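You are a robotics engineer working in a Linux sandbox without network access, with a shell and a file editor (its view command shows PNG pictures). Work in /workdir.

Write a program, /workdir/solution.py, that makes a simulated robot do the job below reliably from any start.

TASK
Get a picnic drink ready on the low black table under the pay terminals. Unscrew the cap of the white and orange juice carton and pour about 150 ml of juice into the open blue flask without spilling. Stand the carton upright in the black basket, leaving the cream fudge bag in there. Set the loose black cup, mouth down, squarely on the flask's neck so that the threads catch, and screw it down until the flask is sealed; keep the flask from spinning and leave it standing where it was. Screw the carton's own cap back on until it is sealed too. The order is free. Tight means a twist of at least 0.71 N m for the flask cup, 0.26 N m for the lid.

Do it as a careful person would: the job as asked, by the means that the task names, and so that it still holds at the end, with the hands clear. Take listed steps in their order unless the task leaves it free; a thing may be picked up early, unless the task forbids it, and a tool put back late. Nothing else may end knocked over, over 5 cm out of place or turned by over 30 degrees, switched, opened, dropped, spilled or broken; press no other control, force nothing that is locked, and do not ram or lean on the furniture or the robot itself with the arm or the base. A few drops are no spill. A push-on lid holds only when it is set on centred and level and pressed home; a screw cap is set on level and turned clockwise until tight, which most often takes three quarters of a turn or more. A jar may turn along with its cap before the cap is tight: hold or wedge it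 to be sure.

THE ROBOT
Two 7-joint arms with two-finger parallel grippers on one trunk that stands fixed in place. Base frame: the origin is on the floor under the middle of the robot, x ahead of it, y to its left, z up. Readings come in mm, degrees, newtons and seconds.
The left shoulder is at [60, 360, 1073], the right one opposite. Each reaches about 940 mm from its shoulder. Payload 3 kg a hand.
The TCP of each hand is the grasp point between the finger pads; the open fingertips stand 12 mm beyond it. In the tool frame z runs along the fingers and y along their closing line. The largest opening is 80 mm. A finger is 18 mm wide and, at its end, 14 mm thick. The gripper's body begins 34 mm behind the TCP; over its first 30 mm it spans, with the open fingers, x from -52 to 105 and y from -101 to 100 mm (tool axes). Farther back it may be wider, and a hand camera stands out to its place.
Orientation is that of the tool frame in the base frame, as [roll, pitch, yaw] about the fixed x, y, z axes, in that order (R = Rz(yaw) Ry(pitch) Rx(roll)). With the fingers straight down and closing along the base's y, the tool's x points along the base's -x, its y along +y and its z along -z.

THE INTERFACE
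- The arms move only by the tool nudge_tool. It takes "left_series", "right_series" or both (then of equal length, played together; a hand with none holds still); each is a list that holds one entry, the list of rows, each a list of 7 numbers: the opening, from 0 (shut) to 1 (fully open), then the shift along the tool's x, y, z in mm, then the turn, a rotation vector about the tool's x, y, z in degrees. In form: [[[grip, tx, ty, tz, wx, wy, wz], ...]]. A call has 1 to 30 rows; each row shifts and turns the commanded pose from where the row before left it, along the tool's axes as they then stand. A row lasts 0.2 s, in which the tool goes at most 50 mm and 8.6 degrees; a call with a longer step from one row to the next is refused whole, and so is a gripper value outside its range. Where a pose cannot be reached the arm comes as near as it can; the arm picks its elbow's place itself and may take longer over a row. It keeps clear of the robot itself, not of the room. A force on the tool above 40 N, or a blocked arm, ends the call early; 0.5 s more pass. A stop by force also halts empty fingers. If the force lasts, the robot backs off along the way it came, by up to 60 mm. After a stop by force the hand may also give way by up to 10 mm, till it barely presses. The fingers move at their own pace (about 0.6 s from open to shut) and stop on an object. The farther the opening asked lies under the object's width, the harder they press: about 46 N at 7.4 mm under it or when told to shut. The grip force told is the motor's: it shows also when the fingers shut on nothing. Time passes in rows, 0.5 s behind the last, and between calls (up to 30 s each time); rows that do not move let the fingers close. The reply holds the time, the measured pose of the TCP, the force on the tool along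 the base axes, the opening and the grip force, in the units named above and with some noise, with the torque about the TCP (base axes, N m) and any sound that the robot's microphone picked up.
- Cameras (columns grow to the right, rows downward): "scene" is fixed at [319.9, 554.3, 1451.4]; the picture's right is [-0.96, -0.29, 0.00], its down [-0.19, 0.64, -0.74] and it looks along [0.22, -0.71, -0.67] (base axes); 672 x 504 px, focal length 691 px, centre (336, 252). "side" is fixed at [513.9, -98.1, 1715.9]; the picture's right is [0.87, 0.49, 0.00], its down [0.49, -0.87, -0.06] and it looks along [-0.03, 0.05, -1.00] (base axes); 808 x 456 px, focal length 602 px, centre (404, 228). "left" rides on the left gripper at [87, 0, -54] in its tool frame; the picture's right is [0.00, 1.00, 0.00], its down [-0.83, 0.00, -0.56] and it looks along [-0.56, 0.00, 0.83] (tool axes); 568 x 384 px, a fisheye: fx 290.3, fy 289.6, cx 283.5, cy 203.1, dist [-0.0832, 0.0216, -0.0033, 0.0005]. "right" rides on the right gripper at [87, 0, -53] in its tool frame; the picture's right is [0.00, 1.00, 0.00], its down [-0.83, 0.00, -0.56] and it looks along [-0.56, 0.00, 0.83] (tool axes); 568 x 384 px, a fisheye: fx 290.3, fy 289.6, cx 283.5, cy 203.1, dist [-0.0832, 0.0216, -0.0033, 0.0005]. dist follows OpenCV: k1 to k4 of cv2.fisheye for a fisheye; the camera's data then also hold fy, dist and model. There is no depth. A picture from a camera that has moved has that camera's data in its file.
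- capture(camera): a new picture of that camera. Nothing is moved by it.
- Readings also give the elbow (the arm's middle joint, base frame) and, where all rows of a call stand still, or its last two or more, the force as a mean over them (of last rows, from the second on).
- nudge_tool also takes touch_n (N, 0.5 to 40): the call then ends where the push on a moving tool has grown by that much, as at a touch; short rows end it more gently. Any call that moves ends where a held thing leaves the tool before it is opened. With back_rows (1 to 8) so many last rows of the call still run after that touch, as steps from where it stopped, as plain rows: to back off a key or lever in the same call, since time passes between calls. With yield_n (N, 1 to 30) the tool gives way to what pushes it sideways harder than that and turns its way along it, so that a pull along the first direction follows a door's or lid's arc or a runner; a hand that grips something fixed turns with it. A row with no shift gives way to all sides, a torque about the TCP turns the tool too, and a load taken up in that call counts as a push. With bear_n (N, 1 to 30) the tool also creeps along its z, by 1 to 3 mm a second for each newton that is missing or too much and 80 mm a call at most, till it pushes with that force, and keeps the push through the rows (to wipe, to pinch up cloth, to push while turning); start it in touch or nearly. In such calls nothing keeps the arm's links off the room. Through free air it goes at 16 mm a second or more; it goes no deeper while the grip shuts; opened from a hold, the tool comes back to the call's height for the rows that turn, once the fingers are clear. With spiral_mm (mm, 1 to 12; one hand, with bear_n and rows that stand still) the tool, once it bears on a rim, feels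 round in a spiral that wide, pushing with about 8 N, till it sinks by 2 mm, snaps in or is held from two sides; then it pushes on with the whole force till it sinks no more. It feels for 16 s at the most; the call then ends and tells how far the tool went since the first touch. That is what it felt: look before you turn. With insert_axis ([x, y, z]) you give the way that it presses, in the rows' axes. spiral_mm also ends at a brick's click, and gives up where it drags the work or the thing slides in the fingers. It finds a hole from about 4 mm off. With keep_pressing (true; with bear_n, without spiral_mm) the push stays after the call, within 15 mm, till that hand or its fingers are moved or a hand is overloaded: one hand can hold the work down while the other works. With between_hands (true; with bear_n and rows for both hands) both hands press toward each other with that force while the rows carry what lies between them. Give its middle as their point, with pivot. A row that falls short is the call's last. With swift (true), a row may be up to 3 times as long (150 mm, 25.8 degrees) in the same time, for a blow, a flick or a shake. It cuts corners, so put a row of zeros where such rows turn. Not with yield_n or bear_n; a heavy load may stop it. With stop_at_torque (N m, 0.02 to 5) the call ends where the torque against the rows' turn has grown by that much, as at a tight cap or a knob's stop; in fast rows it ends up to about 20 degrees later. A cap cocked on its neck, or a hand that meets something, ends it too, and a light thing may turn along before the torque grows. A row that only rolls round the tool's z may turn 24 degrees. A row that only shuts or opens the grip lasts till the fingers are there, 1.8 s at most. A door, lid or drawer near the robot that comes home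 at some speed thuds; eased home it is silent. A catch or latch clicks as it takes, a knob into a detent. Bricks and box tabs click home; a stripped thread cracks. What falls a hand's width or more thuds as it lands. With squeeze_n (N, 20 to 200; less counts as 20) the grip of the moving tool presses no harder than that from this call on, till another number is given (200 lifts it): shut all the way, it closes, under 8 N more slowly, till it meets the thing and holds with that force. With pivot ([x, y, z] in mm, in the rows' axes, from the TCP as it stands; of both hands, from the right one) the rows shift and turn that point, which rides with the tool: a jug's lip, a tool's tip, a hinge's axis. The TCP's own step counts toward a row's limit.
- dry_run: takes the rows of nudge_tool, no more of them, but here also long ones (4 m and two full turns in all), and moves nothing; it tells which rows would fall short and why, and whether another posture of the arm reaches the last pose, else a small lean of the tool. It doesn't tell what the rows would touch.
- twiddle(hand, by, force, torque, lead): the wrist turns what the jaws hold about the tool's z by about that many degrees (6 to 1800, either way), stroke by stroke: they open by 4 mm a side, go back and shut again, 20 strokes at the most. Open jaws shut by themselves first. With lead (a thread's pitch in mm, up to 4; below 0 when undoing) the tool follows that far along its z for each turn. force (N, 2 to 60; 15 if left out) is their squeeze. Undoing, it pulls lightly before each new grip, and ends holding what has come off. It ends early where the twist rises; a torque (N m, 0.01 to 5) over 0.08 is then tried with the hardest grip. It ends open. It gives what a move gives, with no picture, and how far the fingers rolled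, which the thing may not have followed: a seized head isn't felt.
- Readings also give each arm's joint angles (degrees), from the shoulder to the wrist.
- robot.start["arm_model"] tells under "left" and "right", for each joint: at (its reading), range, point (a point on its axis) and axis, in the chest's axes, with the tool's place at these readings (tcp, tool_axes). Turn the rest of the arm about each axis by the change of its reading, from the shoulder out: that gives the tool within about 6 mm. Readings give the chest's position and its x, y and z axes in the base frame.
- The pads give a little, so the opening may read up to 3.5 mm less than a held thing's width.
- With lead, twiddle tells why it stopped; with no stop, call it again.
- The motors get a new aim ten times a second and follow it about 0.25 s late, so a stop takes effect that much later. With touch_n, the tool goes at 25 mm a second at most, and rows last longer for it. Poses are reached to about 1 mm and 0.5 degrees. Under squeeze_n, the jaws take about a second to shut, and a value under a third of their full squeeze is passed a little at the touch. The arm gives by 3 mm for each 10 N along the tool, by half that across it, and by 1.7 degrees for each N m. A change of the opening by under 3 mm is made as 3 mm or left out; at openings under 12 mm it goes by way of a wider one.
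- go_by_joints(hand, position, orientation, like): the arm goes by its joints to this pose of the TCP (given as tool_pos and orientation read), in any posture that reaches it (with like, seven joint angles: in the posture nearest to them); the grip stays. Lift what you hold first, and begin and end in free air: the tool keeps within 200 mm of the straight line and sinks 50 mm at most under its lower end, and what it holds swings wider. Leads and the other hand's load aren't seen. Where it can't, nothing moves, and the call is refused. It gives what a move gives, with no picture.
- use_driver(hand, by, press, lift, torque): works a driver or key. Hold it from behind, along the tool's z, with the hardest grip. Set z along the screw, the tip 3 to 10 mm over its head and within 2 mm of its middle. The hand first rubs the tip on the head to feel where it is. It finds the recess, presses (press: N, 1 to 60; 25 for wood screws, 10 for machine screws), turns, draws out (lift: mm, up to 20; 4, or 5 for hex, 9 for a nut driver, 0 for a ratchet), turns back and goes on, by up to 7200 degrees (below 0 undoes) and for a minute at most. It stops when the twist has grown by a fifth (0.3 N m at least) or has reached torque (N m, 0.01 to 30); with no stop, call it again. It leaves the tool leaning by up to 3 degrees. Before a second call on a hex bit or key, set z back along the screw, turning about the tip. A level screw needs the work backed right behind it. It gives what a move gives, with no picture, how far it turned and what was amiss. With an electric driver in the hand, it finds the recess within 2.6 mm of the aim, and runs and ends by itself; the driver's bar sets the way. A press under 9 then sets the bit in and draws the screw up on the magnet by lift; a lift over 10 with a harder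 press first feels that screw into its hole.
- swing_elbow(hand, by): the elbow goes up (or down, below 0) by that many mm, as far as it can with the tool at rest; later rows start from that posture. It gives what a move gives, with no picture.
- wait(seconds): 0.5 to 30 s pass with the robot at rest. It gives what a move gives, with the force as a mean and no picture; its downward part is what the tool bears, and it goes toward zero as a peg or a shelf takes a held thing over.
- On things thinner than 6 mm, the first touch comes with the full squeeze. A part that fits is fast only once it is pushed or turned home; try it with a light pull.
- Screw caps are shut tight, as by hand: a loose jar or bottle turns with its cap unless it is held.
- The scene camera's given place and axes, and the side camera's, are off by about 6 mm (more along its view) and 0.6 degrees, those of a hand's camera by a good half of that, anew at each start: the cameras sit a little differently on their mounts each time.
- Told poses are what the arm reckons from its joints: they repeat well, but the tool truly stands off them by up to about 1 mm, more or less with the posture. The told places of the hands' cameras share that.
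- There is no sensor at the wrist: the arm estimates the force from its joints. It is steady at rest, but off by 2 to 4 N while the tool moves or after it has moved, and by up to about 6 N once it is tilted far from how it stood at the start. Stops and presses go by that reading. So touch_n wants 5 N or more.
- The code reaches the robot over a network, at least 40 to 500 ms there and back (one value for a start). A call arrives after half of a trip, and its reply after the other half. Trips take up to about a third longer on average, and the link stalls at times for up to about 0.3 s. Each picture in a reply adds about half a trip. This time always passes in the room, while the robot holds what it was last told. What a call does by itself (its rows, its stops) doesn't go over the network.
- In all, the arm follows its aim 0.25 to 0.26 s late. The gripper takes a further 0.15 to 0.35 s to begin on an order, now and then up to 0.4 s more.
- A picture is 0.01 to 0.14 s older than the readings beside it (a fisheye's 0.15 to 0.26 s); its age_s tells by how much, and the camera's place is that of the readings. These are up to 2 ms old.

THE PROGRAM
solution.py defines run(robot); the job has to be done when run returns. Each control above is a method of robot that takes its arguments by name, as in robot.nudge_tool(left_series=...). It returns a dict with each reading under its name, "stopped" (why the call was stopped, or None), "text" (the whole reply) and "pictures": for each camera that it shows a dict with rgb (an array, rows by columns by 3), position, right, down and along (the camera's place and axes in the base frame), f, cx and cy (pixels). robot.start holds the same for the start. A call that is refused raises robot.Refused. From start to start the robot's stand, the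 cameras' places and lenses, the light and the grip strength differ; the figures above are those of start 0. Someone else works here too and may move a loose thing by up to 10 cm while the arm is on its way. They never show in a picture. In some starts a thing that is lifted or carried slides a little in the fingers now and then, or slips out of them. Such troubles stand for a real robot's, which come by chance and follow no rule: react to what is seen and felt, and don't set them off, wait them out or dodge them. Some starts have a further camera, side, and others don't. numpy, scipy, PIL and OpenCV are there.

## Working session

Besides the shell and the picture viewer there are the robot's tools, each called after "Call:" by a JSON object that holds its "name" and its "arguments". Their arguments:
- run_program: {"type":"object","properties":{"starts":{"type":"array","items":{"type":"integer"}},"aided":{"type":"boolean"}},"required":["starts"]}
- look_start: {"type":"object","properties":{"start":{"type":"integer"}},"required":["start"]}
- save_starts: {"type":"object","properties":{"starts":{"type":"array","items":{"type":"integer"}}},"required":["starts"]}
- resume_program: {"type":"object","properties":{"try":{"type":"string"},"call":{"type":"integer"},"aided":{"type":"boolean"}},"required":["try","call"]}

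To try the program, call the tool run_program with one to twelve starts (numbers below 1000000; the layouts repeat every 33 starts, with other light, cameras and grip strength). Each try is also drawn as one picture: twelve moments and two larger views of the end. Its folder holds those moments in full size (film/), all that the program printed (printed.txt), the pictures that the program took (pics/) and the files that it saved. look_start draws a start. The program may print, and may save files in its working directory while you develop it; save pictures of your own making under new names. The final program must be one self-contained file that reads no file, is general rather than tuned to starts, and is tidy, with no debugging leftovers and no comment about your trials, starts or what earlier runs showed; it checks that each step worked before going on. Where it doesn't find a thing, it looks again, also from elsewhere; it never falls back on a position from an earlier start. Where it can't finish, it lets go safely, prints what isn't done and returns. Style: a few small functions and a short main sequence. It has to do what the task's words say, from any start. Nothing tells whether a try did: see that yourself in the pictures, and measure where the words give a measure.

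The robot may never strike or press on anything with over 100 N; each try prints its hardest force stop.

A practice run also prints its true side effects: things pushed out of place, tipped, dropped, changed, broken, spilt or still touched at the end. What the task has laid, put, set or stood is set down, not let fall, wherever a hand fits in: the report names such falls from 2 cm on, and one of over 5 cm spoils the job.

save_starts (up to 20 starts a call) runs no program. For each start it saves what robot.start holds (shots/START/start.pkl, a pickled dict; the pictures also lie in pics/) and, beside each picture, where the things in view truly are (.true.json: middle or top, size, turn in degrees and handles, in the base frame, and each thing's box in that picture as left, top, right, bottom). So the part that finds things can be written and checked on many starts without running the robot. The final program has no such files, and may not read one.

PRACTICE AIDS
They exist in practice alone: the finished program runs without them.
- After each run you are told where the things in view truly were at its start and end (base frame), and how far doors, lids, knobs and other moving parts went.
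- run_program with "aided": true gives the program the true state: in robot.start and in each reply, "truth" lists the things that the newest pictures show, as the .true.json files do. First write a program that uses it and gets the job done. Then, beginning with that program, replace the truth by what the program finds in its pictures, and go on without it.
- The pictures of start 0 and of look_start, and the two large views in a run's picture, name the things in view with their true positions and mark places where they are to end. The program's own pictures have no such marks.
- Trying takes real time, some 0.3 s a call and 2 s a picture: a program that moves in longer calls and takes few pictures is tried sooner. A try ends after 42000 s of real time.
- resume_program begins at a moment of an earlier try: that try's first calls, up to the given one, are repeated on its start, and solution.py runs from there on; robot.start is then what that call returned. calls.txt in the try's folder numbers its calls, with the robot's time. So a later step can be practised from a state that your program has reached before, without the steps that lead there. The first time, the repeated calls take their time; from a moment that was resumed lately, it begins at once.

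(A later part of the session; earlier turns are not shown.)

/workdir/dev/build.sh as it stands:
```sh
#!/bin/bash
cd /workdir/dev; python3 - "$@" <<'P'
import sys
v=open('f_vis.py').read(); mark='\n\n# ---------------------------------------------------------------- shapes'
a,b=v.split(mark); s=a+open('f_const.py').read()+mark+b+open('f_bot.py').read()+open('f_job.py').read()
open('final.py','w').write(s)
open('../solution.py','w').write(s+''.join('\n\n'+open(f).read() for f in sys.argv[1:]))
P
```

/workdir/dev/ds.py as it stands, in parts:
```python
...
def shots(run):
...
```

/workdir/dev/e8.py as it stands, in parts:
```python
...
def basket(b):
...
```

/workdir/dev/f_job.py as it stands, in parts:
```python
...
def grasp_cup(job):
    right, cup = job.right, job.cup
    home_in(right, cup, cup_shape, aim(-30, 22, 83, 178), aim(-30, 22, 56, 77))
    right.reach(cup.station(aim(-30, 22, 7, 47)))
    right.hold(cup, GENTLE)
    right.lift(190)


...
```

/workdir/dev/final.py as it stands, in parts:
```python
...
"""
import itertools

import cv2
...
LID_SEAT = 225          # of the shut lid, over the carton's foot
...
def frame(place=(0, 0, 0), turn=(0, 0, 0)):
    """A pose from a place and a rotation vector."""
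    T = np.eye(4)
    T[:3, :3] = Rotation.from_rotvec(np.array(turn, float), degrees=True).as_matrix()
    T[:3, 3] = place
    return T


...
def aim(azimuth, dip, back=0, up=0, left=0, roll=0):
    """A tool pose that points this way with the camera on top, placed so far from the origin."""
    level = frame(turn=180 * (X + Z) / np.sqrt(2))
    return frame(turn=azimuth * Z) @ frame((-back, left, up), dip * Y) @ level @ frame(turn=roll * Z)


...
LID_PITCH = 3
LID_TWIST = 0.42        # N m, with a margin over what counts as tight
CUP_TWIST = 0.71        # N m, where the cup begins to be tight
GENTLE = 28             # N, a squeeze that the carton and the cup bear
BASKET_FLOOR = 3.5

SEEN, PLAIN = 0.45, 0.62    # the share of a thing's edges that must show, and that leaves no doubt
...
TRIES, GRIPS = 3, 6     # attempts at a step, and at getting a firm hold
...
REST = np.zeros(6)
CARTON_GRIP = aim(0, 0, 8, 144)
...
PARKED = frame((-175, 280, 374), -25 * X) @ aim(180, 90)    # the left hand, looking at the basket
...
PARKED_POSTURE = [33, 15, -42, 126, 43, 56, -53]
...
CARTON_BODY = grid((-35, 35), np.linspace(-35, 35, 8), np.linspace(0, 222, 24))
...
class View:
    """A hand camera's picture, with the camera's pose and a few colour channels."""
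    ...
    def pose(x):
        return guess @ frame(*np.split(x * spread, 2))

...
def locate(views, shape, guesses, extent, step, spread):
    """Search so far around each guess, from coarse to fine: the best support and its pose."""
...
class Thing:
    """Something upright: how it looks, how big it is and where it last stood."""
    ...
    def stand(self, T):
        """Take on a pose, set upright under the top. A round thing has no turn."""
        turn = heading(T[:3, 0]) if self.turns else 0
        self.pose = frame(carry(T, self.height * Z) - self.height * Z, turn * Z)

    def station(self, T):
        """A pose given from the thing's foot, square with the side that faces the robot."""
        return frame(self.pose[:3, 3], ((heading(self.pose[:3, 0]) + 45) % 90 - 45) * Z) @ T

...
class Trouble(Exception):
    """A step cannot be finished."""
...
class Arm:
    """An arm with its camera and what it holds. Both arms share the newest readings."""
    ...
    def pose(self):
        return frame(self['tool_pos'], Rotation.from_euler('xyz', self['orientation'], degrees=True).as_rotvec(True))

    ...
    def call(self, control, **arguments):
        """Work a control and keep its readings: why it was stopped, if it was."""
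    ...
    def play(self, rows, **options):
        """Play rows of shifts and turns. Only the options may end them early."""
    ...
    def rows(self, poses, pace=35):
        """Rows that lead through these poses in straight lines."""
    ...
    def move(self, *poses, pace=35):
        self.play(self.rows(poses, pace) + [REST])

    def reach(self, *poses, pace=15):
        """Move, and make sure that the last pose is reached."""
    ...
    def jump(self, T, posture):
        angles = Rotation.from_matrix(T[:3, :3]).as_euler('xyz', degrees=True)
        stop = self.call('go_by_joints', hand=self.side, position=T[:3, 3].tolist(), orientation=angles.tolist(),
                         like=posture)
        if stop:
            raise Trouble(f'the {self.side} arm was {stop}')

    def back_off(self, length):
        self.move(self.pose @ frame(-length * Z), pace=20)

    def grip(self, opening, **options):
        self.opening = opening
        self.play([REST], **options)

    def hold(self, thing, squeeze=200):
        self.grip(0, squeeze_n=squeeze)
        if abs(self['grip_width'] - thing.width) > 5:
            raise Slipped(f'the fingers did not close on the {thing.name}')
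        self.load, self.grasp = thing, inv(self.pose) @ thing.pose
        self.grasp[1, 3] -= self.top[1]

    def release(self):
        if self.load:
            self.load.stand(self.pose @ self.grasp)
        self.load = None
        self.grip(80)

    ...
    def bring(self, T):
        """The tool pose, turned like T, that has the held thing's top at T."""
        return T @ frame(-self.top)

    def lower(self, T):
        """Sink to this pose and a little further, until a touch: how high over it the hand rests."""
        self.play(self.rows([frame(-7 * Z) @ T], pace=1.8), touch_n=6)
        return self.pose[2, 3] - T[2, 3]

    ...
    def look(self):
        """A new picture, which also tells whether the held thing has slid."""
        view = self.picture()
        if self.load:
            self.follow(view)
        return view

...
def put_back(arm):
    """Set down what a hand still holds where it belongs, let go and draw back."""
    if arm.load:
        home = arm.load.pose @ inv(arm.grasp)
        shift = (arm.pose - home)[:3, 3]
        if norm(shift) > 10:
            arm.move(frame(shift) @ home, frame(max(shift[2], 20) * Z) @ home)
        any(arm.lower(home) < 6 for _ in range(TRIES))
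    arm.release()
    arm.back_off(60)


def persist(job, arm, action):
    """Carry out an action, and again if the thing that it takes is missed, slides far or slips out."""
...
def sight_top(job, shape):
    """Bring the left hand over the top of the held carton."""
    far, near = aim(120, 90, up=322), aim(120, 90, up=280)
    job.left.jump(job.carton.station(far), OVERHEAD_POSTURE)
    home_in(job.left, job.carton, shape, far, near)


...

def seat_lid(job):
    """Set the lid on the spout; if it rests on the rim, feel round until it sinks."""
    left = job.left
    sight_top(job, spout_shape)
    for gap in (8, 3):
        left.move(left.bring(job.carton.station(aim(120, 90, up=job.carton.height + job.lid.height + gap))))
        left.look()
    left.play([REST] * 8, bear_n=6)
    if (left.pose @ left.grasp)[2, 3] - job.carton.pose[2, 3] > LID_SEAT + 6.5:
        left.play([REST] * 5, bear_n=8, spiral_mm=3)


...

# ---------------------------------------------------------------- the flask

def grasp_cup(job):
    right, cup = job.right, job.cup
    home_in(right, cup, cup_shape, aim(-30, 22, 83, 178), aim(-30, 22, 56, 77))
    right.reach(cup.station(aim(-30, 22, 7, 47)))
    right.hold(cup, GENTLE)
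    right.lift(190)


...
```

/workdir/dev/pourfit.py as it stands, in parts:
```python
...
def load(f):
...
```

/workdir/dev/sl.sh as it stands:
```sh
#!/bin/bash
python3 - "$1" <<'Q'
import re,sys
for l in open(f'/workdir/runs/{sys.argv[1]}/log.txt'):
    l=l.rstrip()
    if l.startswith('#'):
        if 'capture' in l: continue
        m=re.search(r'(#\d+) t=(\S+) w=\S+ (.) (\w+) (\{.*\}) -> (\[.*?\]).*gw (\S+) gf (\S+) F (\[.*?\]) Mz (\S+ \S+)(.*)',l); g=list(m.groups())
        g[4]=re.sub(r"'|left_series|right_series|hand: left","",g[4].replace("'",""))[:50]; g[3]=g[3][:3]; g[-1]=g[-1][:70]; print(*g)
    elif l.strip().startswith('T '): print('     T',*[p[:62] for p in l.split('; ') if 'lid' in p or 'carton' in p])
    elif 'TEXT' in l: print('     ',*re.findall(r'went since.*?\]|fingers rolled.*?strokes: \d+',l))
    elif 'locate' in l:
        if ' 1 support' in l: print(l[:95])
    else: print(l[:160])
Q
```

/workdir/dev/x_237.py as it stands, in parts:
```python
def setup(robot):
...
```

```bash
cd /workdir/dev; python3 - <<'P'
s=open('f_job.py').read()
a=s.index('def seat_lid(job):'); b=s.index('# ---------------------------------------------------------------- the flask')
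new='''def press_lid(job, back, aside):
    """Press the lid lightly on the spout, so far off its middle: the height at which the hand rests."""
    left, carton = job.left, job.carton
    for gap in (9, 4):
        left.move(left.bring(carton.station(aim(120, 90, back, carton.height + job.lid.height + gap, aside))))
        left.look()
    left.play([REST] * 8, bear_n=6)
    return left.pose[2, 3]


def seat_lid(job):
    """Feel how high the spout's rim is, work the lid down over it and ease off any sideways push."""
    left = job.left
    sight_top(job, spout_shape)
    idle = left['contact_force']
    sunk = press_lid(job, 4, 0) - 2.5
    for offset in ((-1, 0), (-3, 0), (1, 0), (-1, -2), (-1, 2), (-4, 0)):
        if press_lid(job, *offset) > sunk:
            left.play([REST] * 5, bear_n=8, spiral_mm=3)
        if left.pose[2, 3] < sunk:
            eased = frame(GIVE * (left['contact_force'] - idle) * (X + Y)) @ left.pose
            return left.play(left.rows([eased], pace=1) + [REST] * 3, bear_n=6)
    raise Trouble('the lid does not go over the spout')


def lid_rise(view, carton):
    """How much higher the lid sits on the standing carton than a shut one."""
    shut = locate([view], carton_shape, [carton.pose], (6, 6, 0), 3, carton.spread)[1] @ frame(LID_SEAT * Z)
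    support, T = locate([view], lid_shape, [shut], (0, 0, 6), 1.5, (0.1, 1, 3, 0.3, 0.3, 1))
    return T[2, 3] - shut[2, 3] if support > SEEN else np.inf


def close_carton(job):
    left, right, carton = job.left, job.right, job.carton
    for _ in range(TRIES):
        right.reach(carton.station(CARTON_GRIP))
        right.hold(carton, GENTLE)
        if not left.load:
            persist(job, left, unscrew_lid)
        seat_lid(job)
        left.load = None
        tight = 'torque' in left.call('twiddle', hand='left', by=540, force=20, torque=LID_TWIST, lead=LID_PITCH)
        left.grip(42)
        left.back_off(90)
        left.jump(job.basket.station(PARKED), PARKED_POSTURE)
        right.release()
        right.move(carton.station(aim(0, 0, 64, 207)), pace=20)
        if tight and lid_rise(right.look(), carton) < 1.5:
            return
    raise Trouble('the lid does not go tight')


'''
s=s[:a]+new+s[b:]
old=s[s.index("    if arm.load:\n        home ="):s.index("    arm.release()\n    arm.back_off(60)")]
s=s.replace(old,'''    if arm.load:
        home = arm.load.pose @ inv(arm.grasp)
        shift = (arm.pose - home)[:3, 3]
        with contextlib.suppress(Slipped):
            if norm(shift) > 10:
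                arm.move(frame(shift) @ home, frame(max(shift[2], 20) * Z) @ home)
            any(arm.lower(home) < 6 for _ in range(TRIES))
''')
open('f_job.py','w').write(s)
s=open('f_vis.py').read().replace('import itertools\n','import contextlib\nimport itertools\n'); open('f_vis.py','w').write(s)
s=open('f_const.py').read().replace("BASKET_FLOOR","GIVE = 0.35             # mm per N, of one hand against the other\nBASKET_FLOOR"); open('f_const.py','w').write(s)
P
./build.sh; cat > l8.py <<'P'
import pickle,glob,cv2,re,numpy as np
from final import *
c=Thing('carton', carton_shape, 233, 66, CARTON_BODY, (-30, 30), (10, 10, 3, 0.4, 0.4, 10))
out=[]
for f in sorted(glob.glob('/workdir/runs/0[12]*/shots.pkl')):
    d=f[:-10]
    if d[-12:-9] not in ('019','028') and '015' not in d: continue
    S=[s for s in pickle.load(open(f,'rb')) if s['side']=='right' and s['n']<14 and abs(s['pose'][2,3]-762)<8]
    if not S: continue
    s=S[-1]; p=dict(s['pic'],rgb=cv2.imread(f"{d}/c{s['n']:03d}_right.png")[...,::-1])
    c.stand(s['pose']@inv(aim(0,0,58,207))); c.pose[2,3]=555
    out.append(lid_rise(View(p,s['mend']),c))
print(np.round(out,1),np.mean(out),np.std(out))
P
python3 -W ignore l8.py
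```

```text
[-0.6 -0.8 -0.8 -0.6 -0.7 -0.9 -0.7 -0.6 -0.7 -0.7 -0.7 -0.7 -0.6 -0.7
 -0.8 -0.7 -0.6 -0.7 -0.6 -0.6 -0.7 -0.7 -0.8 -0.8] -0.6974326477962715 0.08246983253052458
```

```bash
cd /workdir/dev; sed -i 's/lid_rise(right.look(), carton) < 1.5/lid_rise(right.look(), carton) < 0.6/' f_job.py; cat > x_resume.py <<'P'
def run(robot):
    job = setup(robot); left, right = job.left, job.right
    global sight_top, lid_rise
    old, oldrise, oldcall, n = sight_top, lid_rise, Arm.call, []
    def sight_top(job, shape):
        old(job, shape)
        if not n: job.carton.pose[1, 3] -= 3
    def lid_rise(view, carton):
        r = oldrise(view, carton); print('rise', round(r, 2)); return r
    def call(self, control, **k):
        if control == 'twiddle' and not n:
            n.append(1); oldcall(self, control, **dict(k, by=60)); return 'torque'
        return oldcall(self, control, **k)
    Arm.call = call
    right.release()
    close_carton(job)
    grasp_cup(job)
    print('ok')
P
./build.sh x_log.py x_237.py x_resume.py
```

```text
(no output)
```

Call:
{"name": "resume_program", "arguments": {"try": "030_start237", "call": 165, "aided": true}}

```text
start 237: the program ran to its end; ended at 433 s after 76 calls; force stops 0; side effects: flask/cap is still touched; picture: runs/036_start237/film.png
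truly, at the start (base frame, mm): juice carton middle [570.0, 80.0, 672.0], turned 180.0 degrees; vacuum flask middle [619.0, -195.0, 682.0], turned 180.0 degrees; black plastic basket top [693.0, 6.0, 558.0], turned -101.0 degrees; left terminal finish key middle [616.0, -261.0, 1010.0], slid to -0.0 (shut 0.0, open 3.0); left terminal remove key middle [625.0, -233.0, 1010.0], slid to -0.0 (shut 0.0, open 3.0); left terminal cancel key middle [634.0, -206.0, 1010.0], slid to -0.0 (shut 0.0, open 3.0); right terminal cancel key middle [531.0, -519.0, 1010.0], slid to -0.0 (shut 0.0, open 3.0); right terminal remove key middle [521.0, -547.0, 1010.0], slid to -0.0 (shut 0.0, open 3.0); lid middle [570.0, 80.0, 787.0], turned 180.0 degrees; right terminal finish key middle [512.0, -574.0, 1010.0], slid to -0.0 (shut 0.0, open 3.0)
truly, at the end (base frame, mm): juice carton middle [698.0, 27.0, 676.0], turned 170.0 degrees; vacuum flask middle [619.0, -195.0, 682.0], turned 180.0 degrees; black plastic basket top [693.0, 6.0, 558.0], turned -101.0 degrees; flask cup middle [519.0, -151.0, 779.0], turned 180.0 degrees; lid middle [698.0, 27.0, 791.0], turned 24.0 degrees; left terminal cancel key middle [634.0, -206.0, 1010.0], slid to -0.0 (shut 0.0, open 3.0); left terminal remove key middle [625.0, -233.0, 1010.0], slid to -0.0 (shut 0.0, open 3.0); left terminal finish key middle [616.0, -261.0, 1010.0], slid to -0.0 (shut 0.0, open 3.0); fudge bag middle [681.0, -71.0, 604.0], turned -99.0 degrees; laminated offer sheet middle [612.0, -45.0, 555.0], turned -101.0 degrees; black plastic basket middle [693.0, 6.0, 598.0], turned -105.0 degrees; grey resident card middle [610.0, 730.0, 920.0], turned -90.0 degrees; right terminal cancel key middle [531.0, -519.0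, 1010.0], slid to -0.0 (shut 0.0, open 3.0); sponge middle [500.0, 750.0, 916.0]
truly, parts that move: left terminal finish key slides from 0 (shut) to 3 (open) mm: -0 at the start, -0 to -0 on the way, -0 at the end; left terminal remove key slides from 0 (shut) to 3 (open) mm: -0 at the start, -0 to -0 on the way, -0 at the end; left terminal cancel key slides from 0 (shut) to 3 (open) mm: -0 at the start, -0 to -0 on the way, -0 at the end; right terminal cancel key slides from 0 (shut) to 3 (open) mm: -0 at the start, -0 to -0 on the way, -0 at the end; right terminal remove key slides from 0 (shut) to 3 (open) mm: -0 at the start, -0 to -0 on the way, -0 at the end; right terminal finish key slides from 0 (shut) to 3 (open) mm: -0 at the start, -0 to -0 on the way, -0 at the end
rise 2.3
rise 0.09
ok
```

```bash
cd /workdir; dev/sl.sh $(ls runs | tail -1) | grep "bear\|twi\|went\|rolled\|EXC\|HEARD\| r nud" | cut -c1-130
```

```text
#1 273.7 r nud {: 1} [692.6, 26.6, 702.9] 80.0 0.2 [1.0, -4.3, 1.9] 0.01 0.69 
#2 274.8 r nud {: 2} [692.5, 26.5, 702.9] 80.0 0.0 [0.8, -4.4, 2.0] 0.0 0.7 
#3 276.8 r nud {: 1, squeeze_n: 28} [691.8, 27.0, 703.0] 63.9 26.5 [1.6, -4.0, 1.1] 0.0 0.58 
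#13 288.1 l nud {: 8, bear_n: 6} [700.6, 17.5, 804.2] 26.1 58.1 [1.1, 1.0, 6.0] 0.09 0.63 
#18 293.2 l nud {: 8, bear_n: 6} [699.1, 22.2, 804.0] 26.1 57.9 [1.4, 2.1, 6.0] 0.09 0.63 
#19 310.1 l nud {: 5, bear_n: 8, spiral_mm: 3} [697.6, 23.6, 804.1] 26.1 58.0 [-0.6, -2.8, 10.1] 0.07 0.59 
      went since the first touch: [-1.3, 1.4, 0.0]
#24 315.1 l nud {: 8, bear_n: 6} [698.5, 24.5, 800.0] 26.1 57.9 [1.2, 0.9, 0.5] -0.03 0.55 
#25 316.6 l nud {: 4, bear_n: 6} [698.9, 24.4, 800.0] 26.1 58.2 [-0.5, 2.0, 5.9] -0.03 0.57 
#26 322.8 l twi {, by: 60, force: 20, torque: 0.42, lead: 3} [698.4, 24.6, 796.3] 41.5 0.0 [1.0, 1.4, 1.3] -0.04 0.6 
      fingers rolled: 60.0 | strokes: 1
#30 329.3 r nud {: 1} [692.1, 26.9, 702.7] 79.9 0.0 [1.0, -3.5, 0.1] 0.12 0.6 
#31 331.2 r nud {: 6} [637.4, 37.0, 766.3] 79.9 0.1 [2.4, -3.4, 0.4] 0.09 0.51 
#33 333.7 r nud {: 7} [693.3, 27.2, 702.8] 79.9 0.2 [0.6, -4.7, 1.0] 0.11 0.73 
#34 335.6 r nud {: 1, squeeze_n: 28} [693.6, 27.5, 702.5] 63.6 26.9 [0.6, -4.6, 1.1] 0.11 0.74 
#43 353.7 l twi {, by: -450, force: 30, lead: -3} [697.9, 25.9, 804.3] 26.1 32.3 [1.1, 1.9, -2.1] -0.07 0.55  STOP it has come off
      fingers rolled: -160.0 | strokes: 2
#55 369.2 l nud {: 8, bear_n: 6} [700.7, 19.7, 804.2] 25.9 58.8 [0.6, 1.7, 6.0] 0.05 0.46 
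#60 374.2 l nud {: 8, bear_n: 6} [698.9, 24.7, 799.4] 25.9 58.4 [0.2, 1.2, 5.6] 0.08 0.51 
#61 375.7 l nud {: 4, bear_n: 6} [698.7, 24.8, 799.4] 25.9 58.8 [0.7, 0.9, 5.6] 0.1 0.49 
#62 412.9 l twi {, by: 540, force: 20, torque: 0.42, lead: 3} [698.3, 25.7, 796.4] 41.1 0.2 [1.5, 1.2, 0.3] 0.09 0.44  STOP the tw
      fingers rolled: 276.0 | strokes: 5
#66 419.9 r nud {: 1} [693.4, 27.2, 702.4] 79.6 0.1 [-0.2, -2.7, -0.5] 0.05 0.5 
#67 421.8 r nud {: 6} [637.0, 36.5, 765.1] 79.6 0.1 [2.5, -3.2, -0.7] 0.04 0.56 
#69 424.4 r nud {: 8} [445.9, -108.9, 733.3] 79.6 0.0 [2.1, -1.6, -0.9] 0.1 0.24 
#71 426.3 r nud {: 4} [468.3, -122.1, 631.6] 79.6 0.2 [0.2, -1.3, -0.1] 0.1 0.38 
#73 428.3 r nud {: 5} [511.6, -146.9, 602.2] 79.6 0.0 [-0.7, -2.5, -1.4] 0.17 0.47 
#74 429.8 r nud {: 1, squeeze_n: 28} [511.3, -146.9, 602.4] 72.0 29.0 [-0.7, -2.6, -1.6] 0.17 0.57 
#75 432.7 r nud {: 11} [512.4, -147.6, 792.3] 72.0 29.5 [-0.5, -1.2, -1.4] 0.22 0.4 
```

```bash
cd /workdir/dev; sed -i 's/lid_rise(right.look(), carton) < 0.6/lid_rise(right.look(), carton) < 1.2/' f_job.py; for f in ../runs/028_start*/log.txt; do grep "r nudge.*'squeeze_n': 28" $f | head -2 | grep -o "gw [0-9.]* gf [0-9.]*" | tr '\n' ' '; echo -n "| "; done; cat > x_resume.py <<'P'
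def run(robot):
    job = setup(robot); left, right = job.left, job.right
    right.load = None
    for n in (20, 24, 28, 32, 36, 40, 44, 48, 54, 200):
        if n < 30: right.grip(80)
        right.grip(0, squeeze_n=n); right.call('wait', seconds=1); t = right.readings['text']
        print(n, right['grip_width'], right['grip_force'], 'heard' in t and t.split('heard')[1][:40], end='; ')
P
./build.sh x_log.py x_237.py x_resume.py
```

```text
gw 65.4 gf 26.0 gw 65.6 gf 25.8 | gw 65.5 gf 24.0 gw 65.5 gf 24.1 | gw 65.2 gf 24.9 gw 64.0 gf 25.5 | gw 65.6 gf 28.6 gw 65.9 gf 29.4 | gw 65.2 gf 23.4 gw 65.4 gf 23.8 | gw 65.6 gf 25.8 gw 65.6 gf 25.4 | gw 65.3 gf 25.8 gw 64.2 gf 26.4 | gw 65.5 gf 26.8 gw 65.1 gf 28.0 | gw 65.8 gf 22.7 gw 66.0 gf 27.2 | gw 65.5 gf 27.1 gw 65.5 gf 27.1 | gw 65.5 gf 25.7 gw 65.5 gf 24.8 | gw 65.3 gf 26.6 gw 65.3 gf 26.4 | 
```

Call:
{"name": "resume_program", "arguments": {"try": "030_start237", "call": 165, "aided": true}}

```text
start 237: the program ran to its end; ended at 307 s after 23 calls; force stops 1, the hardest at 40 N; side effects: open juice broken; open juice is still touched; open juice/cap is still touched; picture: runs/037_start237/film.png
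truly, at the start (base frame, mm): juice carton middle [570.0, 80.0, 672.0], turned 180.0 degrees; vacuum flask middle [619.0, -195.0, 682.0], turned 180.0 degrees; black plastic basket top [693.0, 6.0, 558.0], turned -101.0 degrees; left terminal finish key middle [616.0, -261.0, 1010.0], slid to -0.0 (shut 0.0, open 3.0); left terminal remove key middle [625.0, -233.0, 1010.0], slid to -0.0 (shut 0.0, open 3.0); left terminal cancel key middle [634.0, -206.0, 1010.0], slid to -0.0 (shut 0.0, open 3.0); right terminal cancel key middle [531.0, -519.0, 1010.0], slid to -0.0 (shut 0.0, open 3.0); right terminal remove key middle [521.0, -547.0, 1010.0], slid to -0.0 (shut 0.0, open 3.0); lid middle [570.0, 80.0, 787.0], turned 180.0 degrees; right terminal finish key middle [512.0, -574.0, 1010.0], slid to -0.0 (shut 0.0, open 3.0)
truly, at the end (base frame, mm): juice carton middle [701.0, 26.0, 676.0], turned 170.0 degrees; vacuum flask middle [619.0, -195.0, 682.0], turned 180.0 degrees; black plastic basket top [693.0, 6.0, 558.0], turned -101.0 degrees; lid middle [592.0, 318.0, 923.0], turned 45.0 degrees; black plastic basket middle [693.0, 6.0, 598.0], turned -105.0 degrees; fudge bag middle [681.0, -71.0, 604.0], turned -99.0 degrees; laminated offer sheet middle [612.0, -45.0, 555.0], turned -101.0 degrees; flask cup middle [517.0, -150.0, 589.0], turned 180.0 degrees; crumpled carrier bag middle [587.0, 75.0, 346.0], its own corners [[485.0, 152.0, 269.0], [452.0, 36.0, 272.0], [743.0, -9.0, 352.0], [748.0, 95.0, 364.0]], 61% lying open; left terminal cancel key middle [634.0, -206.0, 1010.0], slid to -0.0 (shut 0.0, open 3.0); left terminal remove key middle [625.0, -233.0, 1010.0], slid to -0.0 (shut 0.0, open 3.0); grey resident card middle [610.0, 730.0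, 920.0], turned -90.0 degrees; left terminal finish key middle [616.0, -261.0, 1010.0], slid to -0.0 (shut 0.0, open 3.0); sponge middle [500.0, 750.0, 916.0]
truly, parts that move: left terminal finish key slides from 0 (shut) to 3 (open) mm: -0 at the start, -0 to -0 on the way, -0 at the end; left terminal remove key slides from 0 (shut) to 3 (open) mm: -0 at the start, -0 to -0 on the way, -0 at the end; left terminal cancel key slides from 0 (shut) to 3 (open) mm: -0 at the start, -0 to -0 on the way, -0 at the end; right terminal cancel key slides from 0 (shut) to 3 (open) mm: -0 at the start, -0 to -0 on the way, -0 at the end; right terminal remove key slides from 0 (shut) to 3 (open) mm: -0 at the start, -0 to -0 on the way, -0 at the end; right terminal finish key slides from 0 (shut) to 3 (open) mm: -0 at the start, -0 to -0 on the way, -0 at the end
20 64.8 17.3 False; 24 64.9 21.9 False; 28 64.1 26.3 False; 32 63.2 27.2 False; 36 59.8 31.5 False; 40 59.8 31.5 False; 44 59.8 32.5 False; 48 54.5 39.6 False; 54 48.4 48.7 False; 200 48.4 48.4 False;
```

```bash
cd /workdir/dev; for f in ../runs/028_start*/log.txt; do awk '/STEP pour/{f=1} /STEP set_cup/{f=0} f' $f | grep " r " | grep -o "gw [0-9.]* gf [0-9.]*" | awk '$2<70{if(!m||$2<m)m=$2; if($4>g)g=$4} END{printf "%s/%s | ", m, g}'; done; cat > x_resume.py <<'P'
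def run(robot):
    job = setup(robot); left, right = job.left, job.right
    right.load = None
    for n in (37,):
        right.grip(80)
        right.grip(0, squeeze_n=n)
        for s in (1, 10):
            right.call('wait', seconds=s); print(n, right['grip_width'], right['grip_force'], end='; ')
    right.grip(80); right.grip(0, squeeze_n=20); print(right['grip_width'], right['grip_force']); right.grip(80)
P
./build.sh x_log.py x_237.py x_resume.py
```

```text
65.3/26.4 | 65.5/24.8 | 63.8/25.7 | 65.6/29.4 | 65.0/24.6 | 65.4/26.1 | 63.9/26.4 | 65.1/28.0 | 65.5/28.6 | 65.4/27.3 | 65.1/26.2 | 65.3/27.5 | 
```

Call:
{"name": "resume_program", "arguments": {"try": "030_start237", "call": 165}}

```text
start 237: the program ran to its end; ended at 293 s after 7 calls; force stops 0; side effects: open juice broken; open juice/cap is still touched; picture: runs/038_start237/film.png
truly, at the start (base frame, mm): juice carton middle [570.0, 80.0, 672.0], turned 180.0 degrees; vacuum flask middle [619.0, -195.0, 682.0], turned 180.0 degrees; black plastic basket top [693.0, 6.0, 558.0], turned -101.0 degrees; left terminal finish key middle [616.0, -261.0, 1010.0], slid to -0.0 (shut 0.0, open 3.0); left terminal remove key middle [625.0, -233.0, 1010.0], slid to -0.0 (shut 0.0, open 3.0); left terminal cancel key middle [634.0, -206.0, 1010.0], slid to -0.0 (shut 0.0, open 3.0); right terminal cancel key middle [531.0, -519.0, 1010.0], slid to -0.0 (shut 0.0, open 3.0); right terminal remove key middle [521.0, -547.0, 1010.0], slid to -0.0 (shut 0.0, open 3.0); lid middle [570.0, 80.0, 787.0], turned 180.0 degrees; right terminal finish key middle [512.0, -574.0, 1010.0], slid to -0.0 (shut 0.0, open 3.0)
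truly, at the end (base frame, mm): juice carton middle [699.0, 26.0, 676.0], turned 170.0 degrees; vacuum flask middle [619.0, -195.0, 682.0], turned 180.0 degrees; black plastic basket top [693.0, 6.0, 558.0], turned -101.0 degrees; lid middle [592.0, 318.0, 923.0], turned 45.0 degrees; black plastic basket middle [693.0, 6.0, 598.0], turned -105.0 degrees; fudge bag middle [681.0, -71.0, 604.0], turned -99.0 degrees; laminated offer sheet middle [612.0, -45.0, 555.0], turned -101.0 degrees; flask cup middle [517.0, -150.0, 589.0], turned 180.0 degrees; crumpled carrier bag middle [587.0, 75.0, 346.0], its own corners [[485.0, 152.0, 269.0], [452.0, 36.0, 272.0], [743.0, -9.0, 352.0], [748.0, 95.0, 364.0]], 61% lying open; left terminal cancel key middle [634.0, -206.0, 1010.0], slid to -0.0 (shut 0.0, open 3.0); left terminal remove key middle [625.0, -233.0, 1010.0], slid to -0.0 (shut 0.0, open 3.0); grey resident card middle [610.0, 730.0, 920.0], turned -90.0 degrees; left terminal finish key middle [616.0, -261.0, 1010.0], slid to -0.0 (shut 0.0, open 3.0); sponge middle [500.0, 750.0, 916.0]
truly, parts that move: left terminal finish key slides from 0 (shut) to 3 (open) mm: -0 at the start, -0 to -0 on the way, -0 at the end; left terminal remove key slides from 0 (shut) to 3 (open) mm: -0 at the start, -0 to -0 on the way, -0 at the end; left terminal cancel key slides from 0 (shut) to 3 (open) mm: -0 at the start, -0 to -0 on the way, -0 at the end; right terminal cancel key slides from 0 (shut) to 3 (open) mm: -0 at the start, -0 to -0 on the way, -0 at the end; right terminal remove key slides from 0 (shut) to 3 (open) mm: -0 at the start, -0 to -0 on the way, -0 at the end; right terminal finish key slides from 0 (shut) to 3 (open) mm: -0 at the start, -0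 to -0 on the way, -0 at the end
37 60.7 32.9; 37 60.5 31.4; 61.3 17.0
```

```bash
cd /workdir/dev; python3 - <<'P'
s=open('f_const.py').read()
s=s.replace("GENTLE = 28             # N, a squeeze that the carton and the cup bear","GENTLE, FIRM = 22, 28   # N, the squeezes for the soft carton and for carrying the cup")
open('f_const.py','w').write(s)
s=open('f_job.py').read().replace("right.hold(cup, GENTLE)","right.hold(cup, FIRM)"); open('f_job.py','w').write(s)
P
./build.sh x_log.py; grep -n "GENTLE\|FIRM\|GIVE\|lid_is_down\|lid_rise" final.py; python3 -c "import ast;ast.parse(open('../solution.py').read())"; cp final.py old/final_039.py
```

```text
72:GENTLE, FIRM = 22, 28   # N, the squeezes for the soft carton and for carrying the cup
73:GIVE = 0.35             # mm per N, of one hand against the other
678:    right.hold(carton, GENTLE)
866:            eased = frame(GIVE * (left['contact_force'] - idle) * (X + Y)) @ left.pose
871:def lid_rise(view, carton):
882:        right.hold(carton, GENTLE)
893:        if tight and lid_rise(right.look(), carton) < 1.2:
904:    right.hold(cup, FIRM)
```

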